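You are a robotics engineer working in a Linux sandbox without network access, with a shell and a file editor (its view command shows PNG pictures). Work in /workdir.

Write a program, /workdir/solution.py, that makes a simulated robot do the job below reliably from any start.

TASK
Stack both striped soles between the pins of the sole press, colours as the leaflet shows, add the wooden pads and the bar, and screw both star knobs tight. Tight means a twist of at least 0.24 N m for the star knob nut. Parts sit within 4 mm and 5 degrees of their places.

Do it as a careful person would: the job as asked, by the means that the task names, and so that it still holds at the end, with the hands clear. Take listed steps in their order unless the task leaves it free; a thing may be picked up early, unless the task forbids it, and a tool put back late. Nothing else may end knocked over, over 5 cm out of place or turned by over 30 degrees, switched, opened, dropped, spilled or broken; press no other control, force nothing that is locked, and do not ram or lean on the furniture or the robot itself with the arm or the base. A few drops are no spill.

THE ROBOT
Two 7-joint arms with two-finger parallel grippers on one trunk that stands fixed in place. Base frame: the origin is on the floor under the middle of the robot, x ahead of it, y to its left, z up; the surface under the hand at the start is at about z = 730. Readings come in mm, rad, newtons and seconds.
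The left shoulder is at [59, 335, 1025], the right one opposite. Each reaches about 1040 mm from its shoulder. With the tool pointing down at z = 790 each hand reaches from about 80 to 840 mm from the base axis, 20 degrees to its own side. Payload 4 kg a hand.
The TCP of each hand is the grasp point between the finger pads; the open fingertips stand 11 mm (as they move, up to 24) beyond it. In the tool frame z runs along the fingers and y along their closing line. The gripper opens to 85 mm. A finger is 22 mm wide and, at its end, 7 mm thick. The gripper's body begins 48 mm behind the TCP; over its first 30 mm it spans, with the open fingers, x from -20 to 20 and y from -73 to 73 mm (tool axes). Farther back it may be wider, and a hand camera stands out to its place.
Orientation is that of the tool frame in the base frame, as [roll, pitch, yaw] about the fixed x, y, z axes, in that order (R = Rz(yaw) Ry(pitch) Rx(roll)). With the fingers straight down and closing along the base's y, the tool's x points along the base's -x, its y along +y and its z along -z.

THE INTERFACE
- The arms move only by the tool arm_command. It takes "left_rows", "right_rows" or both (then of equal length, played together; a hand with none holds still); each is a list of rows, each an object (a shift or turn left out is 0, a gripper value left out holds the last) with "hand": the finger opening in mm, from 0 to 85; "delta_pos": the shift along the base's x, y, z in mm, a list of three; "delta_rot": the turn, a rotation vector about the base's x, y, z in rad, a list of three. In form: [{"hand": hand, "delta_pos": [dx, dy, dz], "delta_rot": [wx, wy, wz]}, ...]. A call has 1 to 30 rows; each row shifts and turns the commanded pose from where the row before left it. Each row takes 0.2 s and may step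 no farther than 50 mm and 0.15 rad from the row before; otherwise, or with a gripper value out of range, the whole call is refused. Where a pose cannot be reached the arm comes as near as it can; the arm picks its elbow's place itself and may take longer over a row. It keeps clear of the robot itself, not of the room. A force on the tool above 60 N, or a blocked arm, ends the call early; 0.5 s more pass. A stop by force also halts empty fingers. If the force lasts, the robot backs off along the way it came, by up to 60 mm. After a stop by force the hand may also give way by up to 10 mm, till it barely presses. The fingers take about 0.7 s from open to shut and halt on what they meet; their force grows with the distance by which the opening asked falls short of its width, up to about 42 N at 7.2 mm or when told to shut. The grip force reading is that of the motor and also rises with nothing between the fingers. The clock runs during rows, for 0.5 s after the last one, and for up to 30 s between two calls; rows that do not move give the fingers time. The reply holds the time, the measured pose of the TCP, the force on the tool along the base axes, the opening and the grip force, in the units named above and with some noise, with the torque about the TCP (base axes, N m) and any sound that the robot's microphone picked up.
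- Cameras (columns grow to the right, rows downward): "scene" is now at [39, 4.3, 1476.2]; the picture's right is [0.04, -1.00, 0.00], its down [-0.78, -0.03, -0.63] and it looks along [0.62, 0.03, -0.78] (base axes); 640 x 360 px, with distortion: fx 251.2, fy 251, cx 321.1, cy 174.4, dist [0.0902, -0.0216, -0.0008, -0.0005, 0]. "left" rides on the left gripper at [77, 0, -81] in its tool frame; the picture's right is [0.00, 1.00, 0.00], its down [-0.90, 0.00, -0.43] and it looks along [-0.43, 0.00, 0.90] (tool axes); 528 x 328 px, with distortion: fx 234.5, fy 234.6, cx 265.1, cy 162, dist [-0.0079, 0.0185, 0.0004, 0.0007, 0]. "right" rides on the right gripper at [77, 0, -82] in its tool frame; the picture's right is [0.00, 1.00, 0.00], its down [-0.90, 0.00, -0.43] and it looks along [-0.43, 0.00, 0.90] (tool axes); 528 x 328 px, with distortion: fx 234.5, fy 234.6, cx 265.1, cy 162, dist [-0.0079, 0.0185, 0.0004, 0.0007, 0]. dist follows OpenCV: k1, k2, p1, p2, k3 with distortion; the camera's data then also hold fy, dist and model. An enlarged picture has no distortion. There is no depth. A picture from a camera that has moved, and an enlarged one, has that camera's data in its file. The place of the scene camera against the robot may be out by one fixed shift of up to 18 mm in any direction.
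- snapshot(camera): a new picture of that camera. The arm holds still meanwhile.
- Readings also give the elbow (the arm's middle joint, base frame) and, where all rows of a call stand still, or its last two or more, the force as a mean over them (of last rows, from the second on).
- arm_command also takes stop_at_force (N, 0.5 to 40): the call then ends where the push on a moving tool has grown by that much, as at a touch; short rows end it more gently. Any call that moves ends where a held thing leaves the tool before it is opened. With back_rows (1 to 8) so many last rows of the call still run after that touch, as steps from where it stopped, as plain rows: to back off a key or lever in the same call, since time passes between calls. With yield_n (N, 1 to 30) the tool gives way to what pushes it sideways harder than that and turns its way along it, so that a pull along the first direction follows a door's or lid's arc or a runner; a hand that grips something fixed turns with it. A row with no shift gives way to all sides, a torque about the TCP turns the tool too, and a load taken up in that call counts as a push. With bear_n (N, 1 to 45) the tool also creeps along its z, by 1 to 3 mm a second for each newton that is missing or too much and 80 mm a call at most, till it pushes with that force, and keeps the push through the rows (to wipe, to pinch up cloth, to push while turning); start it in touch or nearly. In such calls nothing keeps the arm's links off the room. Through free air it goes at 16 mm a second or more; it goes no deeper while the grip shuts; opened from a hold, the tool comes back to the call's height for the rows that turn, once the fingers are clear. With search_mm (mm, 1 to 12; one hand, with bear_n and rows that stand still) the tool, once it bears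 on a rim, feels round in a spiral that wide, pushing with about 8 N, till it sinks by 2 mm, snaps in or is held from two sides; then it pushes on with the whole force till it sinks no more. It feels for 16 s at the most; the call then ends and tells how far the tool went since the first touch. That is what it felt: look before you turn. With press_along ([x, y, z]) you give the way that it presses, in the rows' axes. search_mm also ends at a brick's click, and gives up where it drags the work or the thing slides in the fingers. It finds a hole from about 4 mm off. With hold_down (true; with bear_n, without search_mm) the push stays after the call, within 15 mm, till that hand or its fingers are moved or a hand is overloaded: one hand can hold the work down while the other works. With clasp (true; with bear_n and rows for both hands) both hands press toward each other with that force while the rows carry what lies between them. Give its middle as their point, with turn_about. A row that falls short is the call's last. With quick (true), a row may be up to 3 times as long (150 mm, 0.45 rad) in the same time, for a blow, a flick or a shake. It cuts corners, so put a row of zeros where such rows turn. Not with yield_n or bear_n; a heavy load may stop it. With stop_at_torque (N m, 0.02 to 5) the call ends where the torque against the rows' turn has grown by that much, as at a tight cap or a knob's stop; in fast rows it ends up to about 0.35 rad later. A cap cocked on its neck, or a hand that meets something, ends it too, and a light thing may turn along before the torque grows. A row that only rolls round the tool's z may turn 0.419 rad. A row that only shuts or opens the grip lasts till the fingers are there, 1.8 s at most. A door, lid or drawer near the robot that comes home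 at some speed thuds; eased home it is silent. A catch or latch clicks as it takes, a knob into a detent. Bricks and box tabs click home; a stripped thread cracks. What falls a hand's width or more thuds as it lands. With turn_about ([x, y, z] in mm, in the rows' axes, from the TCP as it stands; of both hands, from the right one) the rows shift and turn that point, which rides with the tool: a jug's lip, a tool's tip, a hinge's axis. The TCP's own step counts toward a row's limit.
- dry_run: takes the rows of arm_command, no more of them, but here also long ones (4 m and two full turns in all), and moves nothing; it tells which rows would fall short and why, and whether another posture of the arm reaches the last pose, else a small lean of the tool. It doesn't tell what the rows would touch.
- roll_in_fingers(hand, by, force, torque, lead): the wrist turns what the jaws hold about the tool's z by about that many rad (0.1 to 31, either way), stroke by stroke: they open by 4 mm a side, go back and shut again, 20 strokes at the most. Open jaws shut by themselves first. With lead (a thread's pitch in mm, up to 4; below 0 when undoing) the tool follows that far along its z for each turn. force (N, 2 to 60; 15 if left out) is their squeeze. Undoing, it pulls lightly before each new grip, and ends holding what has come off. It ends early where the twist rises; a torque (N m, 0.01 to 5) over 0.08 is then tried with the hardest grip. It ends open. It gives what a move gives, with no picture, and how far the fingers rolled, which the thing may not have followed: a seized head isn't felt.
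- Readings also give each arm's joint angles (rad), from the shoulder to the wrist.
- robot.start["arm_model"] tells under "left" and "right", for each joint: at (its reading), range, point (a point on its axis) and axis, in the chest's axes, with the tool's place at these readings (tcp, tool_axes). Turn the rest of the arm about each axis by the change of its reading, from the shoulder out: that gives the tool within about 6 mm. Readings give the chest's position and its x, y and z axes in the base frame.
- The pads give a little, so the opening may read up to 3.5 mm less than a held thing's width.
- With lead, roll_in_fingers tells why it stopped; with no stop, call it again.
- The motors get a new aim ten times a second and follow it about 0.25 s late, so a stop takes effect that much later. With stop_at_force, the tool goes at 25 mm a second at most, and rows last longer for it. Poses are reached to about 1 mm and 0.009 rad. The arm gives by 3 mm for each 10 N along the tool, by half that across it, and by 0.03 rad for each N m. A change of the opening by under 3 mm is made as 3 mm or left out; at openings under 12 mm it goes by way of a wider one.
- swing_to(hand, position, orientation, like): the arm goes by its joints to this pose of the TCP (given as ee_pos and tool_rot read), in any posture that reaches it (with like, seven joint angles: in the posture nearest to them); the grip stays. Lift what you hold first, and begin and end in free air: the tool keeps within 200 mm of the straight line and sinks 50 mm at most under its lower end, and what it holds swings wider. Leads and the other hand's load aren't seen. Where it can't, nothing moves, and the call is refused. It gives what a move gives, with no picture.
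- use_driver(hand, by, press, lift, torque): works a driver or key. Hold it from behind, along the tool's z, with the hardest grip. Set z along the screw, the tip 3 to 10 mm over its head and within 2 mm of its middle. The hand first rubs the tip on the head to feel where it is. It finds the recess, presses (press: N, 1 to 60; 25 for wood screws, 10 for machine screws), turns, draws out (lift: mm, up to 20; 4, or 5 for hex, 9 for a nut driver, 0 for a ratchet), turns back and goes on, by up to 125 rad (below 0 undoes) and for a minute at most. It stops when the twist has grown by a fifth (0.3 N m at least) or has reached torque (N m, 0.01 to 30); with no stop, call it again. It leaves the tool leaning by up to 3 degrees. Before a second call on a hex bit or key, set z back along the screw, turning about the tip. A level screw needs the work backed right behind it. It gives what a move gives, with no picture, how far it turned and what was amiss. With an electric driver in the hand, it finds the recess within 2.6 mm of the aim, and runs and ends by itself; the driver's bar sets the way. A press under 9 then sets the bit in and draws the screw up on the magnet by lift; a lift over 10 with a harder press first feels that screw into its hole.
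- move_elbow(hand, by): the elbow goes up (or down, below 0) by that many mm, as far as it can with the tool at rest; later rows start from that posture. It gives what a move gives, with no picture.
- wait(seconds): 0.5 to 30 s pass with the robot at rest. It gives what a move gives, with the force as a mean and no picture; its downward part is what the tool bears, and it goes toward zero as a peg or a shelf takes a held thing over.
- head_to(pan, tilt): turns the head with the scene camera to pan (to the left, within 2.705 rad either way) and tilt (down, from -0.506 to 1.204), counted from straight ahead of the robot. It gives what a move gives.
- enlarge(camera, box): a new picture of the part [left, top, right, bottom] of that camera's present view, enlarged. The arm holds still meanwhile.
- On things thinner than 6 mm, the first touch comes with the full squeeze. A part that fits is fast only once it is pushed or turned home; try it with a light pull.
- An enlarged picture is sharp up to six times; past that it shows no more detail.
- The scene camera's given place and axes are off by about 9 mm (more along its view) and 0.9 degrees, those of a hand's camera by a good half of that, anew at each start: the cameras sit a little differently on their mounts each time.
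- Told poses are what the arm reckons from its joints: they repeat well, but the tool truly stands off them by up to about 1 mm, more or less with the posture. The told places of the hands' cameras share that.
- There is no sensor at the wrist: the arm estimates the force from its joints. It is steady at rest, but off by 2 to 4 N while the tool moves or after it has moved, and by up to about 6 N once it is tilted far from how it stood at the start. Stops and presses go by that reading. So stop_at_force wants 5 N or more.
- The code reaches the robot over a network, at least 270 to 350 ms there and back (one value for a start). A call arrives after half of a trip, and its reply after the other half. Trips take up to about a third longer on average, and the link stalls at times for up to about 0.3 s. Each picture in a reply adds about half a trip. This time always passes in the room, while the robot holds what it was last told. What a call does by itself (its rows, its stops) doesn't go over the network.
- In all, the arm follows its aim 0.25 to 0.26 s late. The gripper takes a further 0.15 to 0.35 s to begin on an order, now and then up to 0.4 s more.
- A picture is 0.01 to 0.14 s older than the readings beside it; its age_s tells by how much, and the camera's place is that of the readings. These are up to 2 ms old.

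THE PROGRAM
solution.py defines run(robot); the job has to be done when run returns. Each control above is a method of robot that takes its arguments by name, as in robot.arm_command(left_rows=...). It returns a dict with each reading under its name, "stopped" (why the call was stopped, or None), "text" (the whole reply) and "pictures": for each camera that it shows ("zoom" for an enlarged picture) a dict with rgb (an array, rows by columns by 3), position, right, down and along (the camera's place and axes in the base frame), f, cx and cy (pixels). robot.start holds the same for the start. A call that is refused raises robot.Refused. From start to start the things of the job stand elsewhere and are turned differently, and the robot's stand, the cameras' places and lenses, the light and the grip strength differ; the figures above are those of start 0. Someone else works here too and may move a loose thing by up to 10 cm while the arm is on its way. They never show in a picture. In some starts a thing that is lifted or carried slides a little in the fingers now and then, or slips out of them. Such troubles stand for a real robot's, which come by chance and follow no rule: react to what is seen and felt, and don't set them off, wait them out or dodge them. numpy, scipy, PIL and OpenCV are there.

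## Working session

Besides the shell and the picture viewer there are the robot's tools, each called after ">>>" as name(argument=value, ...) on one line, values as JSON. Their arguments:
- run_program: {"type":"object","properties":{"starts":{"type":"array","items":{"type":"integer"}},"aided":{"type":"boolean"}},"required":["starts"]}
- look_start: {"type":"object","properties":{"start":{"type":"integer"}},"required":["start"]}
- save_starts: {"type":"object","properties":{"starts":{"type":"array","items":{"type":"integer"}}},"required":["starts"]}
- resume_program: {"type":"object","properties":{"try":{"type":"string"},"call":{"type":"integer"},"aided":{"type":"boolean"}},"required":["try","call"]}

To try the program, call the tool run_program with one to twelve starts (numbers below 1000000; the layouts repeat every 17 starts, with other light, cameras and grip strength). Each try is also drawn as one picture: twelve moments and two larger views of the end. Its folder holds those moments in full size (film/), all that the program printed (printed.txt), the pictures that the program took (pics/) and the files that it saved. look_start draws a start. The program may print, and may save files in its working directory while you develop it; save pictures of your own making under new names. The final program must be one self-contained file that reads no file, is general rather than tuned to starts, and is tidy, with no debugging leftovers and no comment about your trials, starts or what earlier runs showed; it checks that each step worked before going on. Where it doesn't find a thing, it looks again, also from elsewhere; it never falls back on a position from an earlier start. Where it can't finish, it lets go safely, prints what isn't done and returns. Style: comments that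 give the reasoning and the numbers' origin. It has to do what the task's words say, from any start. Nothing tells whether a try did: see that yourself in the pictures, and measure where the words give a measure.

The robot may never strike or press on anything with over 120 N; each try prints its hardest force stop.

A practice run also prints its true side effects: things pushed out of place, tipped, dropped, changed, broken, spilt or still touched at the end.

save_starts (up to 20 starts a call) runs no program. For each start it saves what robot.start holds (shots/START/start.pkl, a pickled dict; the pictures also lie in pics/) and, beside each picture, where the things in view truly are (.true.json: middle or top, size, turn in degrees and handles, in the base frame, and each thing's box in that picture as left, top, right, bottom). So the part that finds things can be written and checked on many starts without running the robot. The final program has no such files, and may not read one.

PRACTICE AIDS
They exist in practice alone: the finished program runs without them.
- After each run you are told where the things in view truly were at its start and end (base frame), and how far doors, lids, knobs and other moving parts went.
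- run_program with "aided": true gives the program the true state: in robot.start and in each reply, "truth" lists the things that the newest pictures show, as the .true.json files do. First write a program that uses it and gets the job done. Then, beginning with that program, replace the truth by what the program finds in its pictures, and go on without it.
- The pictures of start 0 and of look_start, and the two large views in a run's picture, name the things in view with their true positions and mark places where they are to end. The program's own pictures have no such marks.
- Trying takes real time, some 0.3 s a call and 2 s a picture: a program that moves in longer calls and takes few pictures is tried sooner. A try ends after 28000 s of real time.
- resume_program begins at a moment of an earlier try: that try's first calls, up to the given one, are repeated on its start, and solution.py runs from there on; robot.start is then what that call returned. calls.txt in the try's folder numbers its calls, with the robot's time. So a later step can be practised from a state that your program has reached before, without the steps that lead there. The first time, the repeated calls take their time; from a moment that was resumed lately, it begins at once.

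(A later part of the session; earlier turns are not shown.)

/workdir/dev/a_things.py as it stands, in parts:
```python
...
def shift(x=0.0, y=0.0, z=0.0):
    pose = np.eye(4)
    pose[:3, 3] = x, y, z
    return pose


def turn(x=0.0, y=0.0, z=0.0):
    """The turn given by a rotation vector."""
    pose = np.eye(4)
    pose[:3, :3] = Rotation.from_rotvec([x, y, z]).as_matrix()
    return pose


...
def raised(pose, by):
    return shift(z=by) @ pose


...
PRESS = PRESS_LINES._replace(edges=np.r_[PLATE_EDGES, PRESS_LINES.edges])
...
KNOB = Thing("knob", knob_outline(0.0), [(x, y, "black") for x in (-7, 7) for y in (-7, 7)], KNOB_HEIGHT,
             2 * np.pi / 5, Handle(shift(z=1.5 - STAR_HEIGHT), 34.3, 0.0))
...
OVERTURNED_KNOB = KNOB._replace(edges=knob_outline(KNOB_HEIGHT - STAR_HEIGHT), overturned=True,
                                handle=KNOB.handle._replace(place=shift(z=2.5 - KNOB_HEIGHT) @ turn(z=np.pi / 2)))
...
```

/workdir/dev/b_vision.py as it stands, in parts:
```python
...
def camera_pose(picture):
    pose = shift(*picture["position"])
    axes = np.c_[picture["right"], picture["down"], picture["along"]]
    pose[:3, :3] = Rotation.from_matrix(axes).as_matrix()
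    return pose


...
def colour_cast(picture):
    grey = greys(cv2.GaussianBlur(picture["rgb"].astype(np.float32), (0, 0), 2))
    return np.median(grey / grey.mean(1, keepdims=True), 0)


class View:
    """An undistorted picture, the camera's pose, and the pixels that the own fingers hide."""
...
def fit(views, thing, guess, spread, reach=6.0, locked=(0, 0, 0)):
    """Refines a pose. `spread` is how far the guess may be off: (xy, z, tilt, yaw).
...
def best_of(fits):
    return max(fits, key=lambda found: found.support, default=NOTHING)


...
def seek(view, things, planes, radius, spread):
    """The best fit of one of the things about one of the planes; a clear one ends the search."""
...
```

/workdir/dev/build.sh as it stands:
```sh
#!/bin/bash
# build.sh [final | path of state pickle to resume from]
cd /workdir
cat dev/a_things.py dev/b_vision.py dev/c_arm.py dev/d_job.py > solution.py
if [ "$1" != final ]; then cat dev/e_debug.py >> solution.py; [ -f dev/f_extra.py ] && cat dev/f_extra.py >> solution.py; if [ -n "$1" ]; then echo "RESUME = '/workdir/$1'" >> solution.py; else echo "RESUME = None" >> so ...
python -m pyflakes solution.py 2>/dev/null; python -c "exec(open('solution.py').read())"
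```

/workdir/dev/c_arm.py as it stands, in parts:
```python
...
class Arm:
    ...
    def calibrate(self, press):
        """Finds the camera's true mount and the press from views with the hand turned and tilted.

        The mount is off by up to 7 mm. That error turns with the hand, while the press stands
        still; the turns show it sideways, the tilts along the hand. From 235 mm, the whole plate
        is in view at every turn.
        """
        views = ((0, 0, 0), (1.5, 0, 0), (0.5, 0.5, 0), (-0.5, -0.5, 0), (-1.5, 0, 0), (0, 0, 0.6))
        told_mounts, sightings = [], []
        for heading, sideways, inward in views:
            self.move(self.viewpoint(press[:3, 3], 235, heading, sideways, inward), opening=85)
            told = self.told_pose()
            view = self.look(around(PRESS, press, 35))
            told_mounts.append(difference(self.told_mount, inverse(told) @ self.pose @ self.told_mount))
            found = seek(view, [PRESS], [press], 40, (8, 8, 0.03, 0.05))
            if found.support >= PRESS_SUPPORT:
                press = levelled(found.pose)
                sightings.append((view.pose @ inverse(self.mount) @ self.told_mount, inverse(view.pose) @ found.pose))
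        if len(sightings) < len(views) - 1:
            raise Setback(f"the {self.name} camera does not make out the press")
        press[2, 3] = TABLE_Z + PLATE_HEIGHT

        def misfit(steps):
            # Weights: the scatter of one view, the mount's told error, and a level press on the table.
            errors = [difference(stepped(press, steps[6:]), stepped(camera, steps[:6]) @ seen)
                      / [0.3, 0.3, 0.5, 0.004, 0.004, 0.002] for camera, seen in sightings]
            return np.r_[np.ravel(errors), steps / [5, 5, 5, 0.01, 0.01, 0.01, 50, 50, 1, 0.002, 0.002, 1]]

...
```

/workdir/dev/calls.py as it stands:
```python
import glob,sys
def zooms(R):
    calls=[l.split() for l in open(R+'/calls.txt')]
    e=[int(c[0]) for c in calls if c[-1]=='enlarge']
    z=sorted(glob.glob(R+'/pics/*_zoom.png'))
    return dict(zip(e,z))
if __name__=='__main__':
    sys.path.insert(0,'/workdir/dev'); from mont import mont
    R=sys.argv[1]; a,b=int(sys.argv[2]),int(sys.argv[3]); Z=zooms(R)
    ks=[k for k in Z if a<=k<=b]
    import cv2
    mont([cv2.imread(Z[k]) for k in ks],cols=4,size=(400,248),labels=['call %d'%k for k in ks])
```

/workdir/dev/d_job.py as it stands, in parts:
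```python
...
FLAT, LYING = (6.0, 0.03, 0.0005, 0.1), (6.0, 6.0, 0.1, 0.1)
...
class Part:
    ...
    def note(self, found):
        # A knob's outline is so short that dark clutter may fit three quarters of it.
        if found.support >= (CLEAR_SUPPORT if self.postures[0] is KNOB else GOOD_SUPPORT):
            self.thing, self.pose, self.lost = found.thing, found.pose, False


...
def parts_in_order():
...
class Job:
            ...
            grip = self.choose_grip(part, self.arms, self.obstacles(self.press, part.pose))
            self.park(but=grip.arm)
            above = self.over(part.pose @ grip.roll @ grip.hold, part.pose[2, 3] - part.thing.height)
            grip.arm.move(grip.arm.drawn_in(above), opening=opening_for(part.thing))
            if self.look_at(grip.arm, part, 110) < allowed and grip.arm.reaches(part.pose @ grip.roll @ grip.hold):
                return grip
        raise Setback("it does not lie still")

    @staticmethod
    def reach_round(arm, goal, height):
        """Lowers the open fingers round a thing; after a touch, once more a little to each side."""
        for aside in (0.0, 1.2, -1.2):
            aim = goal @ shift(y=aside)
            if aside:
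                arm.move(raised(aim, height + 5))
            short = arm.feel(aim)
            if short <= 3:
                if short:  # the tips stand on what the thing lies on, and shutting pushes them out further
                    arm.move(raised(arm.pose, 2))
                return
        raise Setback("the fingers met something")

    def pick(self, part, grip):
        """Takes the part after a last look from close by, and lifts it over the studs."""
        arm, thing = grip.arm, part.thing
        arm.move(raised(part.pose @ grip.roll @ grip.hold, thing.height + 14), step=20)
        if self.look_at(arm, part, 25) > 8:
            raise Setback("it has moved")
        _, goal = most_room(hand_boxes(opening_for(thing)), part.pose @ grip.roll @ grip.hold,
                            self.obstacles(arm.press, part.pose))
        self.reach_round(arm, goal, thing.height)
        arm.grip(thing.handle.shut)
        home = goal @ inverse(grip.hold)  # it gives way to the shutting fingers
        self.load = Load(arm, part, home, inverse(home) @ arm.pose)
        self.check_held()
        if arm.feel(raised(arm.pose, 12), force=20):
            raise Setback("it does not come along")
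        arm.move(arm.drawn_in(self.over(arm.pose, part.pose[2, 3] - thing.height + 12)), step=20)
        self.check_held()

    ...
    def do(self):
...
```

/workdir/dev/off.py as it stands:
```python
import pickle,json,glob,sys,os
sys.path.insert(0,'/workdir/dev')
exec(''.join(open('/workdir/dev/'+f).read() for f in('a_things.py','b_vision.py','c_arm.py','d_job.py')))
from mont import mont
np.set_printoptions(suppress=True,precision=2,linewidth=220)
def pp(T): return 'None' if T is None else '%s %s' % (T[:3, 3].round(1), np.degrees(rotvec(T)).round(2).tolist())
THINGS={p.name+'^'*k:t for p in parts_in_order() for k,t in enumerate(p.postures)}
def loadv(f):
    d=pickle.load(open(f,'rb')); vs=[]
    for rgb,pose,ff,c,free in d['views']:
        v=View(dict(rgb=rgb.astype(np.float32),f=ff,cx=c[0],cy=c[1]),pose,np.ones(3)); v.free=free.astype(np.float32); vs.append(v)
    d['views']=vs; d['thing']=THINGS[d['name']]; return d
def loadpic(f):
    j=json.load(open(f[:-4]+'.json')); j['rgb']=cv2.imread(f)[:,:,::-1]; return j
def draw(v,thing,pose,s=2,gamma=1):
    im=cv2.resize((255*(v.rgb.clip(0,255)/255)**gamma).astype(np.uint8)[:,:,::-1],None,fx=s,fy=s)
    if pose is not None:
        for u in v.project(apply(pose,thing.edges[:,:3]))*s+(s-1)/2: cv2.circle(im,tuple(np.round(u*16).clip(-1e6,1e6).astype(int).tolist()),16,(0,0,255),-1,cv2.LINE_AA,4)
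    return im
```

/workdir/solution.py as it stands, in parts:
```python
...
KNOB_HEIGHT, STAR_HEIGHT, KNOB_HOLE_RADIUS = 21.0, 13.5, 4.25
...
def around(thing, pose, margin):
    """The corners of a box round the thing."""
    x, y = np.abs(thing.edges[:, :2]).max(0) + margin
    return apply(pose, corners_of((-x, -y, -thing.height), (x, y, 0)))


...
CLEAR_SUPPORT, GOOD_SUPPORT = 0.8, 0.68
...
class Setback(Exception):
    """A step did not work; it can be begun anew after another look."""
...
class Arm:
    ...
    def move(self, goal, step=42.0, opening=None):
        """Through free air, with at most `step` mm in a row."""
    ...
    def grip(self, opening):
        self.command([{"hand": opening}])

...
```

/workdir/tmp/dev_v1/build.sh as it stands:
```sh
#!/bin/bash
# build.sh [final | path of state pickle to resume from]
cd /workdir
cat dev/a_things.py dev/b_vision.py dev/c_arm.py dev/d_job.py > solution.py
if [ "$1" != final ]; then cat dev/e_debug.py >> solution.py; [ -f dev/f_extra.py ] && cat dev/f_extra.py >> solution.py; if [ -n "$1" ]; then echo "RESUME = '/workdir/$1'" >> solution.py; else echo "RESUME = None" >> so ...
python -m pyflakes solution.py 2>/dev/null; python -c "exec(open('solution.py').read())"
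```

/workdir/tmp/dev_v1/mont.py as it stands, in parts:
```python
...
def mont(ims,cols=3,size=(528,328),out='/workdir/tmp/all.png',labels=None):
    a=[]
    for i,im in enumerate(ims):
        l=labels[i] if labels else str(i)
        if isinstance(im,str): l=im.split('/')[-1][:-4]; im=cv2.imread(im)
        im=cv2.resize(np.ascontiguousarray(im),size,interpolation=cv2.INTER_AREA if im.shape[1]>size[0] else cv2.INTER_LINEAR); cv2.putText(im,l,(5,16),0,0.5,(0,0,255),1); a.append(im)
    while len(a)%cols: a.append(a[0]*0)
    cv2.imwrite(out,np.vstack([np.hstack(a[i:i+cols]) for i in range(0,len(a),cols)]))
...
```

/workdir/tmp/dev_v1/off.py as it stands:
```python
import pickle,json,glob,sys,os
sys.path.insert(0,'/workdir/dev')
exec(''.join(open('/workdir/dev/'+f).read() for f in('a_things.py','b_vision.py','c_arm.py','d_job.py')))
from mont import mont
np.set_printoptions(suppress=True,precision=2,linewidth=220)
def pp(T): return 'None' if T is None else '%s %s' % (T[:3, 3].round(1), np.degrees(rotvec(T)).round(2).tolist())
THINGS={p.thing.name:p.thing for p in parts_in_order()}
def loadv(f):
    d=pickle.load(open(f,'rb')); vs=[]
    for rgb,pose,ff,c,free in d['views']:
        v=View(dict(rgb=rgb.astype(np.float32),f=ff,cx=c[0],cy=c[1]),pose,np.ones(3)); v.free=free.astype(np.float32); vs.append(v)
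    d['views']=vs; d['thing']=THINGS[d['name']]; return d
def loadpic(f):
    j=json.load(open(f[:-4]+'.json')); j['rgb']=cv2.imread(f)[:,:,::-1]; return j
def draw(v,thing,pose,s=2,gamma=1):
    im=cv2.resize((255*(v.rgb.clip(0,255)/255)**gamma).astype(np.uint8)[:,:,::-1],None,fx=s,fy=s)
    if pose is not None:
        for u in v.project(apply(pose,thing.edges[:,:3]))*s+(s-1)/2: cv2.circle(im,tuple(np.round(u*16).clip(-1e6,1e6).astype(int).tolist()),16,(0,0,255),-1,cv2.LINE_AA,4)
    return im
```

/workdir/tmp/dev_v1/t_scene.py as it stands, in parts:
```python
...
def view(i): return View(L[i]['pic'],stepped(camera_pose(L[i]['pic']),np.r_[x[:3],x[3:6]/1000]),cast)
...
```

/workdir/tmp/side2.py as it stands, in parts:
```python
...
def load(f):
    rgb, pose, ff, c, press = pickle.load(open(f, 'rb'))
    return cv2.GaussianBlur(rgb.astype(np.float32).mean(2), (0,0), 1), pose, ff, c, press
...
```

```bash
cd /workdir; python - <<'E'
import re
p='dev/c_arm.py'; s=open(p).read()
s=s.replace('''        The mount is off by up to 7 mm. That error turns with the hand, while the press stands
        still; the turns show it sideways, the tilts along the hand. From 235 mm, the whole plate
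        is in view at every turn.''','''        The mount is off by some 5 mm, and by up to 20 along its view. That error turns with the
        hand, while the press stands still; the turns show it sideways, the tilts along the hand.
        From 235 mm, the whole plate is in view at every turn.''')
s=s.replace('''            found = seek(view, [PRESS], [press], 40, (8, 8, 0.03, 0.05))''','''            found = seek(view, [PRESS], [raised(press, z) for z in (0, -15, 15)], 40, (8, 12, 0.03, 0.05))''')
s=s.replace("steps / [5, 5, 5, 0.01,","steps / [5, 5, 8, 0.01,")
open(p,'w').write(s)
E
cat > dev/t_knob0.py <<'E'
# collect close looks at lying knobs
import sys,time; sys.path.insert(0,'/workdir/dev')
from off import *
from calls import zooms
out=[]
for R in sys.argv[2:]:
    Z=zooms(R); calls={int(l.split()[0]):l.split()[-1] for l in open(R+'/calls.txt')}
    for k,f in Z.items():
        if k<280 and '037' not in R: continue
        j=json.load(open(f[:-4]+'.json')); cam=camera_pose(j)
        # close look: preceded by move, preceded by a look; followed by three moves
        if not (calls.get(k-2)=='enlarge' and all(calls.get(k+i)=='arm_command' for i in (1,2,3))): continue
        if cam[2,3]>1000: continue
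        p=loadpic(f); v=View(p,cam,colour_cast(loadpic(R+'/pics/000_left.png')))
        h,w=v.rgb.shape[:2]; ray=cam[:3,:3]@np.r_[(np.array([w/2,h/2])-v.centre)/v.f,1]
        planes=[shift(*(cam[:3,3]+ray*d/-ray[2])) for d in (100,112,88,124)]
        fs=[seek(v,[t],planes,40,LYING) for t in (KNOB,OVERTURNED_KNOB)]
        b=best_of(fs)
        if b.support>0.6:
            out.append((R,k,f,b.thing.overturned,b.pose)); print(R,k,round(cam[2,3]),[round(x.support,2) for x in fs],pp(b.pose),flush=True)
pickle.dump(out,open(sys.argv[1],'wb'))
E
(python dev/t_knob0.py tmp/k1.pkl runs/042_* runs/037_* > tmp/c1.txt 2>&1 &  python dev/t_knob0.py tmp/k2.pkl runs/041_* runs/040_*  > tmp/c2.txt 2>&1; wait); cat tmp/c1.txt tmp/c2.txt | cut -c1-130
```

```text
runs/042_start134 316 880 [np.float64(0.98), np.float64(0.76)] [406.2  85.8 752.6] [-0.88, -1.4, 11.39]
runs/042_start134 324 934 [np.float64(0.93), np.float64(0.48)] [550.8  98.4 843.3] [-0.26, -0.3, -0.09]
runs/042_start134 341 882 [np.float64(0.96), np.float64(0.81)] [429.6 -31.9 754.1] [-0.95, -1.66, 5.59]
runs/042_start134 349 936 [np.float64(0.94), np.float64(0.47)] [ 551.1 -137.9  845.6] [-0.89, -0.28, 0.5]
runs/042_start135 386 873 [np.float64(0.92), np.float64(0.63)] [487.8 -92.2 734.6] [0.19, -0.12, 15.22]
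runs/042_start135 409 881 [np.float64(0.92), np.float64(0.74)] [526.3  33.6 749.4] [-0.42, -0.21, -9.42]
runs/042_start135 417 938 [np.float64(0.85), np.float64(0.57)] [ 652.8 -140.4  840.2] [-0.55, -0.46, -0.2]
runs/042_start136 323 880 [np.float64(0.99), np.float64(0.76)] [491.5 -17.7 748. ] [-1.0, -0.1, -14.59]
runs/042_start136 347 880 [np.float64(0.96), np.float64(0.81)] [537.1 106.4 750. ] [-0.47, -1.67, -9.28]
runs/042_start137 311 879 [np.float64(0.96), np.float64(0.75)] [ 479.2 -180.7  760.7] [-0.55, -1.27, 9.94]
runs/042_start137 334 880 [np.float64(0.98), np.float64(0.76)] [539.  -68.2 762.1] [0.18, 0.74, 27.64]
runs/042_start138 312 880 [np.float64(0.97), np.float64(0.76)] [470.9 -11.7 752.3] [0.44, -1.08, 15.25]
runs/042_start138 320 936 [np.float64(0.91), np.float64(0.45)] [595.9  97.4 843.4] [0.4, -0.4, 0.16]
runs/042_start138 337 881 [np.float64(0.91), np.float64(0.71)] [ 488.9 -148.1  749.5] [1.0, -1.0, -13.22]
runs/042_start139 307 880 [np.float64(0.94), np.float64(0.78)] [ 399.5 -157.8  761.3] [-0.58, -0.36, 9.53]
runs/042_start139 315 938 [np.float64(0.93), np.float64(0.51)] [553.4  39.5 853.2] [-0.09, 0.36, 0.1]
runs/042_start139 342 884 [np.float64(0.97), np.float64(0.78)] [373.8  36.5 761.3] [-0.16, -0.89, 19.22]
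runs/042_start139 376 945 [np.float64(0.8), np.float64(0.9)] [ 550.4 -184.9  819.6] [0.62, -0.33, -3.24]
runs/042_start139 384 940 [np.float64(0.7), np.float64(0.87)] [ 548.2 -184.8  849.6] [0.18, 0.79, -0.85]
runs/042_start139 395 947 [np.float64(0.77), np.float64(0.91)] [ 551.7 -186.   821.2] [-0.09, -0.44, -1.65]
runs/042_start139 403 941 [np.float64(0.71), np.float64(0.42)] [ 549.2 -184.7  841.9] [-0.85, 0.42, -0.96]
runs/042_start139 417 946 [np.float64(0.8), np.float64(0.96)] [ 551.9 -185.8  821. ] [-0.26, -0.04, -1.63]
runs/042_start139 433 946 [np.float64(0.76), np.float64(0.89)] [ 551.4 -184.6  820.8] [-0.08, -0.23, -2.54]
runs/042_start139 441 940 [np.float64(0.71), np.float64(0.86)] [ 548.6 -185.9  849.2] [0.7, 1.11, -1.01]
runs/042_start139 455 947 [np.float64(0.81), np.float64(0.88)] [ 551.2 -184.8  821. ] [0.71, 0.44, -2.44]
runs/042_start139 463 941 [np.float64(0.67), np.float64(0.51)] [ 548.9 -184.8  841.8] [-0.26, 0.09, -0.79]
runs/042_start140 294 898 [np.float64(0.54), np.float64(0.61)] [733.8  73.4 774.2] [2.54, -4.59, 7.43]
runs/042_start140 321 880 [np.float64(0.96), np.float64(0.77)] [501.9  39.5 752.9] [0.53, -1.54, -37.98]
runs/042_start140 346 881 [np.float64(0.92), np.float64(0.77)] [479.2 -32.  744.4] [-0.76, -0.41, -33.64]
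runs/042_start141 314 878 [np.float64(0.98), np.float64(0.75)] [479.3 100.4 758.5] [0.24, -0.38, -29.56]
runs/042_start141 338 881 [np.float64(0.95), np.float64(0.83)] [537.5 -59.3 750.3] [0.72, -1.64, -9.24]
runs/042_start141 346 938 [np.float64(0.96), np.float64(0.71)] [652.5 -84.7 841.6] [-0.65, -0.72, 0.29]
runs/042_start142 312 876 [np.float64(0.97), np.float64(0.68)] [462.8 122.6 739.2] [0.93, -1.22, -34.01]
runs/042_start142 335 881 [np.float64(0.95), np.float64(0.76)] [478.7   8.7 749. ] [0.44, -0.87, -34.21]
runs/042_start142 343 938 [np.float64(0.89), np.float64(0.49)] [593.4 -85.5 840.5] [-0.18, -0.31, 0.34]
runs/042_start143 305 880 [np.float64(0.98), np.float64(0.76)] [ 371.  -222.   753.1] [-0.43, -0.83, -11.55]
runs/042_start143 313 936 [np.float64(0.91), np.float64(0.46)] [550.1  -0.6 844.2] [0.02, 0.49, 0.34]
runs/042_start143 330 880 [np.float64(0.92), np.float64(0.74)] [ 437.2 -134.6  756.4] [0.31, -0.63, -33.54]
runs/042_start143 338 937 [np.float64(0.88), np.float64(0.44)] [ 549.8 -236.1  847.4] [0.86, 0.39, -0.6]
runs/042_start144 313 878 [np.float64(0.99), np.float64(0.72)] [374.  -38.3 749.7] [-0.46, 1.01, 18.49]
runs/042_start144 336 880 [np.float64(0.92), np.float64(0.78)] [389.1 102.  744.8] [0.53, -0.22, -6.68]
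runs/042_start144 344 938 [np.float64(0.85), np.float64(0.43)] [544.9 -37.1 836.5] [0.11, 0.28, 0.04]
runs/042_start145 313 880 [np.float64(0.97), np.float64(0.83)] [ 472.3 -157.5  749.9] [-0.88, -0.98, 26.43]
runs/042_start145 336 880 [np.float64(0.94), np.float64(0.79)] [455.8 -36.4 753.3] [0.76, 0.02, -16.43]
runs/037_start13 222 879 [np.float64(0.96), np.float64(0.78)] [ 408.6 -150.1  760.6] [-0.78, -0.75, -22.74]
runs/037_start13 257 874 [np.float64(0.82), np.float64(0.97)] [ 421.9 -147.3  750.7] [-1.19, -0.25, -11.58]
runs/037_start13 295 880 [np.float64(0.96), np.float64(0.83)] [ 438.9 -280.6  750.3] [-0.56, -0.99, 15.21]
runs/037_start13 332 874 [np.float64(0.74), np.float64(0.88)] [ 416.5 -155.6  760.6] [0.26, 0.4, -25.03]
runs/037_start7 228 879 [np.float64(0.96), np.float64(0.75)] [ 371.1 -225.9  763.4] [0.05, -0.5, -11.54]
runs/037_start7 300 881 [np.float64(0.88), np.float64(0.71)] [ 443.9 -132.1  753.9] [0.36, -0.53, -33.39]
runs/037_start7 336 874 [np.float64(0.72), np.float64(0.87)] [ 413.9 -148.6  763.2] [0.37, 0.38, 2.29]
runs/037_start7 346 872 [np.float64(0.77), np.float64(0.83)] [ 415.2 -147.5  763.6] [0.71, 0.93, 2.27]
runs/037_start7 356 873 [np.float64(0.7), np.float64(0.82)] [ 411.  -150.   761.9] [-0.89, -1.94, 1.36]
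runs/037_start7 378 932 [np.float64(0.94), np.float64(0.45)] [ 554.  -231.8  844.3] [1.18, 1.19, -0.18]
runs/041_start122 309 880 [np.float64(0.98), np.float64(0.74)] [ 388.5 -146.1  744. ] [0.08, -0.34, 8.87]
runs/041_start122 333 881 [np.float64(0.93), np.float64(0.79)] [423.6 -33.9 757.5] [-0.27, -0.49, 16.74]
runs/041_start122 341 938 [np.float64(0.95), np.float64(0.67)] [ 548.  -187.9  849.1] [-0.83, -0.09, -0.49]
runs/041_start123 328 879 [np.float64(0.93), np.float64(0.79)] [497.5  29.8 751.9] [0.22, -0.97, -37.91]
runs/041_start123 351 881 [np.float64(0.93), np.float64(0.75)] [477.2 -24.8 754.6] [0.82, -0.95, -32.89]
runs/041_start124 307 879 [np.float64(0.92), np.float64(0.73)] [479.3 103.1 750.3] [0.43, -0.75, -30.25]
runs/041_start124 330 880 [np.float64(0.98), np.float64(0.82)] [529.5 -65.1 756.5] [-1.01, -0.87, -8.39]
runs/041_start125 331 879 [np.float64(0.98), np.float64(0.78)] [472.7 113.2 758.8] [-0.99, -0.96, -32.72]
runs/041_start125 354 880 [np.float64(0.9), np.float64(0.72)] [484.5   5.5 762.5] [-0.0, -0.6, -34.49]
runs/041_start126 315 879 [np.float64(1.0), np.float64(0.71)] [ 370.1 -225.2  749.7] [-0.72, -1.04, -11.71]
runs/041_start126 339 881 [np.float64(0.91), np.float64(0.72)] [ 437.2 -131.9  751.5] [0.59, -0.18, -34.37]
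runs/041_start126 347 939 [np.float64(0.9), np.float64(0.48)] [ 547.5 -234.8  844. ] [0.3, -0.07, -0.76]
runs/041_start127 314 880 [np.float64(0.99), np.float64(0.76)] [394.7 109.2 749.3] [0.06, -0.68, -7.18]
runs/041_start127 340 881 [np.float64(0.98), np.float64(0.76)] [374.2 -38.1 752.5] [0.85, -0.56, 18.27]
runs/041_start128 310 879 [np.float64(0.95), np.float64(0.81)] [ 474.1 -152.7  764.9] [-0.01, -1.98, 25.15]
runs/041_start128 340 880 [np.float64(0.95), np.float64(0.73)] [479.6  10.3 759.4] [0.76, -1.17, -16.06]
runs/041_start129 318 880 [np.float64(0.98), np.float64(0.76)] [470.   35.8 749.1] [-0.26, -1.06, -20.74]
runs/041_start129 341 880 [np.float64(0.98), np.float64(0.76)] [483.5 -38.8 756.7] [0.48, -1.06, -2.95]
runs/041_start130 314 880 [np.float64(0.99), np.float64(0.78)] [ 460.3 -118.6  754.9] [-0.67, -0.14, -1.69]
runs/041_start130 338 880 [np.float64(0.96), np.float64(0.68)] [ 428.3 -184.5  751.9] [-0.44, -0.43, -22.45]
runs/041_start131 340 878 [np.float64(0.97), np.float64(0.71)] [ 419.  -162.3  745.1] [0.5, -0.7, -37.88]
runs/041_start131 363 880 [np.float64(0.95), np.float64(0.79)] [480.2 -68.6 744.6] [-0.5, -0.82, 25.39]
runs/041_start132 315 880 [np.float64(0.97), np.float64(0.78)] [ 436.3 -272.3  757.5] [1.37, -0.25, 14.78]
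runs/041_start132 337 880 [np.float64(0.95), np.float64(0.78)] [ 411.2 -141.9  757.7] [0.96, 0.38, -22.97]
runs/041_start132 345 937 [np.float64(0.93), np.float64(0.67)] [ 551.6 -232.7  849.4] [0.14, 0.44, -0.15]
runs/041_start133 323 878 [np.float64(0.98), np.float64(0.77)] [388.7  58.  763.1] [-0.02, -0.44, -19.57]
runs/041_start133 347 880 [np.float64(0.93), np.float64(0.72)] [ 423.3 -110.1  751.7] [0.82, -1.51, -10.71]
runs/041_start133 355 937 [np.float64(0.91), np.float64(0.51)] [ 547.9 -132.7  843.2] [-0.06, 0.32, -0.31]
runs/040_start105 321 879 [np.float64(0.96), np.float64(0.73)] [ 398.3 -154.9  761.4] [-0.52, -0.33, 9.29]
runs/040_start105 345 880 [np.float64(0.95), np.float64(0.8)] [423.6 -33.4 748.8] [0.42, -0.84, 17.21]
runs/040_start113 331 878 [np.float64(0.95), np.float64(0.77)] [ 452.7 -120.3  752.2] [-0.03, -1.1, -2.29]
runs/040_start114 321 880 [np.float64(0.97), np.float64(0.79)] [419.1 -83.8 749.1] [0.13, 0.47, -39.44]
runs/040_start114 345 880 [np.float64(0.93), np.float64(0.75)] [488.3 -62.7 747.6] [-0.1, -0.82, 25.07]
runs/040_start115 325 879 [np.float64(0.94), np.float64(0.79)] [ 431.7 -275.6  751.2] [-0.13, -0.74, 15.71]
runs/040_start115 335 937 [np.float64(0.93), np.float64(0.46)] [546.2  -2.  842.8] [-1.21, -0.62, 0.22]
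runs/040_start115 350 880 [np.float64(0.95), np.float64(0.79)] [ 408.9 -146.9  751.3] [0.65, -0.34, -22.3]
runs/040_start116 329 880 [np.float64(0.97), np.float64(0.76)] [394.2  60.6 763.5] [-0.02, -0.81, -19.81]
runs/040_start116 353 881 [np.float64(1.0), np.float64(0.74)] [ 426.6 -113.2  753.5] [0.49, -1.26, -9.75]
runs/040_start117 317 880 [np.float64(0.97), np.float64(0.78)] [424.9 -23.6 743.3] [-0.78, -1.46, 4.32]
runs/040_start117 340 880 [np.float64(0.98), np.float64(0.75)] [405.6  85.2 754.6] [-0.34, -0.5, 11.39]
runs/040_start118 348 880 [np.float64(0.92), np.float64(0.68)] [ 511.  -186.   744.7] [0.25, -0.58, 17.99]
runs/040_start118 371 881 [np.float64(0.89), np.float64(0.7)] [520.2  43.7 756.7] [1.29, -1.4, -9.57]
runs/040_start118 379 937 [np.float64(0.92), np.float64(0.42)] [ 644.8 -131.7  847.9] [0.46, -0.19, -0.43]
runs/040_start119 319 879 [np.float64(0.98), np.float64(0.79)] [499.8 -25.7 760.6] [-0.77, -0.74, -15.22]
runs/040_start119 342 881 [np.float64(0.95), np.float64(0.78)] [533.1 103.1 754.6] [0.22, -0.65, -9.6]
runs/040_start120 309 880 [np.float64(0.98), np.float64(0.78)] [ 477.7 -176.5  751.6] [-0.07, -0.8, 9.87]
runs/040_start120 332 881 [np.float64(0.99), np.float64(0.84)] [540.7 -65.7 760.7] [0.37, 0.41, 27.79]
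runs/040_start121 309 880 [np.float64(0.98), np.float64(0.74)] [477.3  -7.9 761.5] [-0.09, -1.04, 15.05]
runs/040_start121 333 880 [np.float64(0.91), np.float64(0.73)] [ 491.2 -148.   751.2] [-0.08, -1.04, -12.81]
runs/040_start24 315 879 [np.float64(0.96), np.float64(0.73)] [ 369.8 -224.8  763.2] [-0.06, -0.25, -12.03]
runs/040_start24 339 881 [np.float64(0.91), np.float64(0.72)] [ 434.4 -135.1  754.9] [0.49, -0.22, -33.11]
runs/040_start24 347 937 [np.float64(0.92), np.float64(0.45)] [ 548.1 -239.   845.4] [0.32, 0.01, 0.55]
runs/040_start30 327 881 [np.float64(0.95), np.float64(0.76)] [ 431.  -275.4  755.5] [0.41, -1.05, 15.29]
runs/040_start30 349 880 [np.float64(0.91), np.float64(0.68)] [ 408.5 -144.7  755.5] [0.58, -1.26, -22.38]
```

```bash
cd /workdir; cat > dev/t_knob1.py <<'E'
import sys,time; sys.path.insert(0,'/workdir/dev')
from off import *
from calls import zooms
for R,k,f,over,pose in pickle.load(open(sys.argv[1],'rb')):
    if pose[2,3]>830 or (R.endswith('140') and k==294): continue
    Z=zooms(R); row=[]
    for kk,rad in ((k-2,110),(k,25)):
        p=loadpic(Z[kk]); v=View(p,camera_pose(p),colour_cast(loadpic(R+'/pics/000_left.png')))
        wrong=raised(pose,-7.5 if over else 7.5)
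        for guess in (pose,wrong):
            s=[max(fit([v],t,raised(guess,z),LYING).support for z in (0,-7.5,7.5)) for t in (KNOB,OVERTURNED_KNOB)]
            row.append('%.2f %+.2f'%(s[over],s[over]-s[1-over]))
    print(R[5:],k,'^' if over else ' ',' | '.join(row),flush=True)
E
(python dev/t_knob1.py tmp/k1.pkl > tmp/c1.txt 2>&1 &  python dev/t_knob1.py tmp/k2.pkl > tmp/c2.txt 2>&1; wait); cat tmp/c1.txt tmp/c2.txt | sort -k4,4n | awk '1' | cut -c1-100 | awk '{print}' | head -100
```

```text
041_start122 309   0.91 -0.09 | 0.91 -0.04 | 0.98 +0.17 | 0.98 +0.17
041_start129 318   0.88 -0.07 | 0.88 -0.03 | 0.98 +0.19 | 0.98 +0.18
042_start141 314   0.87 -0.05 | 0.87 -0.01 | 0.98 +0.16 | 0.98 +0.16
040_start121 309   0.97 -0.01 | 0.97 -0.01 | 0.98 +0.17 | 0.98 +0.17
037_start13 222   0.94 +0.16 | 0.94 +0.16 | 0.97 +0.19 | 0.97 +0.19
037_start13 295   1.00 +0.10 | 1.00 +0.10 | 0.96 +0.14 | 0.96 +0.14
037_start7 228   0.97 +0.07 | 0.97 +0.07 | 0.96 +0.19 | 0.96 +0.19
037_start7 300   0.88 +0.14 | 0.88 +0.14 | 0.88 +0.17 | 0.88 +0.17
040_start105 321   1.00 +0.11 | 1.00 +0.11 | 0.96 +0.19 | 0.96 +0.19
040_start105 345   1.00 +0.06 | 1.00 +0.06 | 0.95 +0.14 | 0.95 +0.14
040_start113 331   0.97 +0.09 | 0.97 +0.10 | 0.95 +0.18 | 0.95 +0.18
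040_start114 321   1.00 +0.10 | 1.00 +0.10 | 0.97 +0.17 | 0.97 +0.17
040_start114 345   1.00 +0.16 | 1.00 +0.16 | 0.93 +0.17 | 0.93 +0.17
040_start115 325   0.95 +0.07 | 0.94 +0.09 | 0.94 +0.15 | 0.94 +0.15
040_start115 350   0.92 +0.11 | 0.92 +0.13 | 0.95 +0.16 | 0.95 +0.16
040_start116 329   1.00 +0.08 | 1.00 +0.08 | 0.97 +0.19 | 0.97 +0.19
040_start116 353   0.99 +0.13 | 0.97 +0.11 | 1.00 +0.17 | 1.00 +0.17
040_start117 317   0.96 +0.13 | 0.96 +0.13 | 0.97 +0.17 | 0.97 +0.17
040_start117 340   0.92 +0.16 | 0.92 +0.16 | 0.98 +0.17 | 0.98 +0.17
040_start118 348   1.00 +0.05 | 1.00 +0.11 | 0.92 +0.21 | 0.92 +0.21
040_start118 371   0.92 +0.13 | 0.88 +0.10 | 0.89 +0.20 | 0.89 +0.20
040_start119 319   1.00 +0.15 | 1.00 +0.09 | 0.98 +0.18 | 0.98 +0.18
040_start119 342   0.97 +0.20 | 0.97 +0.19 | 0.95 +0.17 | 0.95 +0.17
040_start120 309   1.00 +0.09 | 1.00 +0.09 | 0.98 +0.17 | 0.98 +0.17
040_start120 332   0.96 +0.13 | 0.96 +0.20 | 1.00 +0.16 | 1.00 +0.16
040_start121 333   1.00 +0.20 | 1.00 +0.20 | 0.91 +0.18 | 0.91 +0.18
040_start24 315   1.00 +0.00 | 1.00 +0.00 | 0.97 +0.20 | 0.97 +0.20
040_start24 339   0.96 +0.16 | 0.97 +0.18 | 0.91 +0.18 | 0.91 +0.18
040_start30 327   0.98 +0.13 | 0.96 +0.12 | 0.94 +0.14 | 0.94 +0.14
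040_start30 349   0.90 +0.08 | 0.89 +0.08 | 0.91 +0.15 | 0.91 +0.15
041_start122 333   1.00 +0.12 | 1.00 +0.12 | 0.93 +0.11 | 0.93 +0.11
041_start123 328   1.00 +0.12 | 1.00 +0.14 | 0.93 +0.15 | 0.93 +0.15
041_start123 351   0.96 +0.04 | 0.96 +0.09 | 0.94 +0.17 | 0.93 +0.17
041_start124 307   0.95 +0.06 | 0.95 +0.06 | 0.92 +0.17 | 0.92 +0.17
041_start124 330   0.99 +0.19 | 0.99 +0.19 | 0.98 +0.14 | 0.98 +0.14
041_start125 331   1.00 +0.25 | 1.00 +0.20 | 0.98 +0.17 | 0.98 +0.17
041_start125 354   1.00 +0.18 | 0.96 +0.14 | 0.90 +0.19 | 0.90 +0.19
041_start126 315   1.00 +0.17 | 1.00 +0.17 | 1.00 +0.20 | 1.00 +0.20
041_start126 339   0.98 +0.18 | 0.98 +0.18 | 0.92 +0.20 | 0.92 +0.20
041_start127 314   1.00 +0.01 | 1.00 +0.06 | 0.99 +0.16 | 0.99 +0.16
041_start127 340   0.92 +0.16 | 0.92 +0.18 | 0.99 +0.20 | 0.99 +0.20
041_start128 310   1.00 +0.16 | 1.00 +0.18 | 0.95 +0.14 | 0.95 +0.14
041_start128 340   0.90 +0.08 | 0.90 +0.10 | 0.95 +0.19 | 0.95 +0.18
041_start129 341   0.99 +0.04 | 0.97 +0.01 | 0.98 +0.19 | 0.98 +0.19
041_start130 314   1.00 +0.00 | 1.00 +0.00 | 0.99 +0.19 | 0.99 +0.19
041_start130 338   0.93 +0.10 | 0.93 +0.10 | 0.95 +0.17 | 0.95 +0.17
041_start131 340   0.99 +0.18 | 0.99 +0.20 | 0.97 +0.16 | 0.97 +0.16
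041_start131 363   0.99 +0.13 | 0.99 +0.17 | 0.95 +0.16 | 0.95 +0.16
041_start132 315   0.99 +0.13 | 1.00 +0.14 | 0.97 +0.13 | 0.97 +0.13
041_start132 337   0.95 +0.12 | 0.95 +0.17 | 0.95 +0.17 | 0.95 +0.17
041_start133 323   1.00 +0.09 | 1.00 +0.10 | 0.98 +0.19 | 0.98 +0.19
041_start133 347   0.96 +0.13 | 0.96 +0.14 | 0.93 +0.19 | 0.93 +0.19
042_start134 316   1.00 +0.10 | 1.00 +0.11 | 0.98 +0.20 | 0.98 +0.20
042_start134 341   0.98 +0.18 | 0.98 +0.19 | 0.96 +0.17 | 0.96 +0.17
042_start135 386   1.00 +0.12 | 1.00 +0.12 | 0.92 +0.12 | 0.92 +0.12
042_start135 409   0.96 +0.13 | 0.96 +0.15 | 0.92 +0.17 | 0.92 +0.17
042_start136 323   1.00 +0.09 | 1.00 +0.10 | 0.99 +0.21 | 0.99 +0.21
042_start136 347   1.00 +0.17 | 1.00 +0.17 | 0.96 +0.17 | 0.96 +0.16
042_start137 311   1.00 +0.06 | 1.00 +0.06 | 0.96 +0.20 | 0.96 +0.18
042_start137 334   0.99 +0.19 | 0.99 +0.19 | 0.98 +0.59 | 0.98 +0.98
042_start138 312   0.99 +0.05 | 0.99 +0.06 | 0.97 +0.18 | 0.97 +0.18
042_start138 337   1.00 +0.19 | 1.00 +0.19 | 0.91 +0.17 | 0.91 +0.17
042_start139 307   1.00 +0.11 | 1.00 +0.11 | 0.94 +0.17 | 0.94 +0.17
042_start139 342   1.00 +0.11 | 1.00 +0.11 | 0.97 +0.15 | 0.97 +0.15
042_start140 321   1.00 +0.12 | 1.00 +0.14 | 0.96 +0.16 | 0.96 +0.16
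042_start140 346   0.99 +0.12 | 0.99 +0.12 | 0.93 +0.15 | 0.93 +0.15
042_start141 338   0.99 +0.18 | 0.99 +0.18 | 0.97 +0.17 | 0.95 +0.15
042_start142 312   0.94 +0.09 | 0.97 +0.13 | 0.97 +0.15 | 0.97 +0.14
042_start142 335   1.00 +0.15 | 1.00 +0.17 | 0.95 +0.19 | 0.95 +0.19
042_start143 305   1.00 +0.02 | 1.00 +0.02 | 0.98 +0.17 | 0.98 +0.16
042_start143 330   0.97 +0.20 | 0.97 +0.20 | 0.92 +0.18 | 0.92 +0.18
042_start144 313   1.00 +0.17 | 1.00 +0.18 | 0.99 +0.17 | 0.99 +0.17
042_start144 336   0.89 +0.07 | 0.89 +0.05 | 0.92 +0.18 | 0.92 +0.18
042_start145 313   1.00 +0.14 | 1.00 +0.14 | 0.97 +0.14 | 0.97 +0.14
042_start145 336   0.94 +0.04 | 0.94 +0.07 | 0.94 +0.15 | 0.94 +0.15
037_start7 336 ^ 0.86 +0.19 | 0.85 +0.18 | 0.87 +0.16 | 0.87 +0.16
042_start139 376 ^ 0.88 +0.10 | 0.88 +0.10 | 0.91 +0.10 | 0.91 +0.10
042_start139 395 ^ 0.90 +0.11 | 0.90 +0.11 | 0.91 +0.14 | 0.91 +0.14
037_start7 356 ^ 0.92 +0.16 | 0.92 +0.17 | 0.82 +0.11 | 0.82 +0.11
042_start139 417 ^ 0.92 +0.14 | 0.92 +0.14 | 0.96 +0.15 | 0.96 +0.15
042_start139 433 ^ 0.94 +0.12 | 0.94 +0.12 | 0.89 +0.14 | 0.89 +0.14
037_start7 346 ^ 0.96 +0.18 | 0.95 +0.17 | 0.83 +0.06 | 0.83 +0.06
042_start139 455 ^ 0.96 +0.11 | 0.96 +0.11 | 0.96 +0.15 | 0.96 +0.15
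037_start13 257 ^ 1.00 +0.19 | 1.00 +0.19 | 0.97 +0.15 | 0.97 +0.15
037_start13 332 ^ 1.00 +0.19 | 1.00 +0.19 | 0.88 +0.13 | 0.88 +0.13
```

```bash
cd /workdir; python - <<'E'
p='dev/d_job.py'; s=open(p).read()
s=s.replace('''    def pick(self, part, grip):
        """Takes the part after a last look from close by, and lifts it over the studs."""
        arm, thing = grip.arm, part.thing
        arm.move(raised(part.pose @ grip.roll @ grip.hold, thing.height + 14), step=20)
''','''    @staticmethod
    def check_way_up(arm, part):
        """Tells a knob's two postures apart, which only a look from close by can do.

        Their stars look alike; the mouth of the hole stands higher over the overturned one.
        """
        view, boss = arm.look(around(part.thing, part.pose, 25)), KNOB_HEIGHT - STAR_HEIGHT
        found = best_of(seek(view, part.postures, [raised(part.pose, z)], 25, LYING) for z in (0, -boss, boss))
        if found.support >= CLEAR_SUPPORT and found.thing is not part.thing:
            part.note(found)
            raise Setback("it lies the other way up than it seemed")

    def pick(self, part, grip):
        """Takes the part after a last look from close by, and lifts it over the studs."""
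        arm, thing = grip.arm, part.thing
        arm.move(raised(part.pose @ grip.roll @ grip.hold, thing.height + 14), step=20)
        if thing.name == "knob":
            self.check_way_up(arm, part)
''')
open(p,'w').write(s)
E
cat > dev/t_knob2.py <<'E'
import sys,time; sys.path.insert(0,'/workdir/dev')
from off import *
class A:
    def __init__(s,v): s.v=v
    def look(s,*a): return s.v
bad=n=0
for R,k,f,over,pose in pickle.load(open(sys.argv[1],'rb')):
    if pose[2,3]>830 or (R.endswith('140') and k==294): continue
    p=loadpic(f); v=View(p,camera_pose(p),colour_cast(loadpic(R+'/pics/000_left.png')))
    for assumed in (0,1):
        part=parts_in_order()[-1]; part.thing=part.postures[assumed]
        part.pose=raised(pose,(7.5 if assumed else -7.5)*(assumed!=over)*np.random.rand())@shift(*np.random.randn(2)*2)
        try: Job.check_way_up(A(v),part)
        except Setback: pass
        n+=1
        if part.thing.overturned!=over: bad+=1; print('WRONG',R,k,over,assumed)
print(n,bad)
E
(python dev/t_knob2.py tmp/k1.pkl > tmp/c1.txt 2>&1 &  python dev/t_knob2.py tmp/k2.pkl > tmp/c2.txt 2>&1; wait); cat tmp/c1.txt tmp/c2.txt; dev/build.sh final; awk 'length>120' solution.py; python -m pyflakes solution.py 2>&1 | head
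```

```text
WRONG runs/037_start13 332 True 0
WRONG runs/037_start7 356 True 0
76 2
94 0
python3.13: No module named pyflakes
```

```bash
cd /workdir; cat > tmp/t.py <<'E'
import sys,time; sys.path.insert(0,'/workdir/dev')
from off import *
ims=[]
for R,k,f,over,pose in pickle.load(open('tmp/k1.pkl','rb')):
    if pose[2,3]>830 or not over or (R.endswith('140') and k==294): continue
    p=loadpic(f); v=View(p,camera_pose(p),colour_cast(loadpic(R+'/pics/000_left.png')))
    row=[]
    for dz in (0,-4,-7.5):
        g=raised(pose,dz)@shift(*np.random.randn(2)*2)
        row.append([round(float(max(seek(v,[t],[raised(g,z)],25,LYING).support for z in (0,-7.5,7.5))),2) for t in (KNOB,OVERTURNED_KNOB)])
    print(R,k,row); ims.append(draw(v,OVERTURNED_KNOB,pose,2,0.6))
mont(ims)
E
python tmp/t.py
```

```text
runs/042_start139 376 [[0.8, 0.91], [0.81, 0.9], [0.8, 0.9]]
runs/042_start139 395 [[0.77, 0.91], [0.77, 0.92], [0.77, 0.92]]
runs/042_start139 417 [[0.81, 0.96], [0.81, 0.96], [0.81, 0.96]]
runs/042_start139 433 [[0.76, 0.89], [0.76, 0.89], [0.76, 0.89]]
runs/042_start139 455 [[0.81, 0.98], [0.81, 0.98], [0.81, 0.98]]
runs/037_start13 257 [[0.82, 0.97], [0.82, 0.97], [0.82, 0.97]]
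runs/037_start13 332 [[0.74, 0.61], [0.74, 0.61], [0.76, 0.88]]
runs/037_start7 336 [[0.71, 0.87], [0.7, 0.87], [0.54, 0.87]]
runs/037_start7 346 [[0.77, 0.83], [0.76, 0.83], [0.78, 0.84]]
runs/037_start7 356 [[0.71, 0.59], [0.7, 0.57], [0.71, 0.57]]
```

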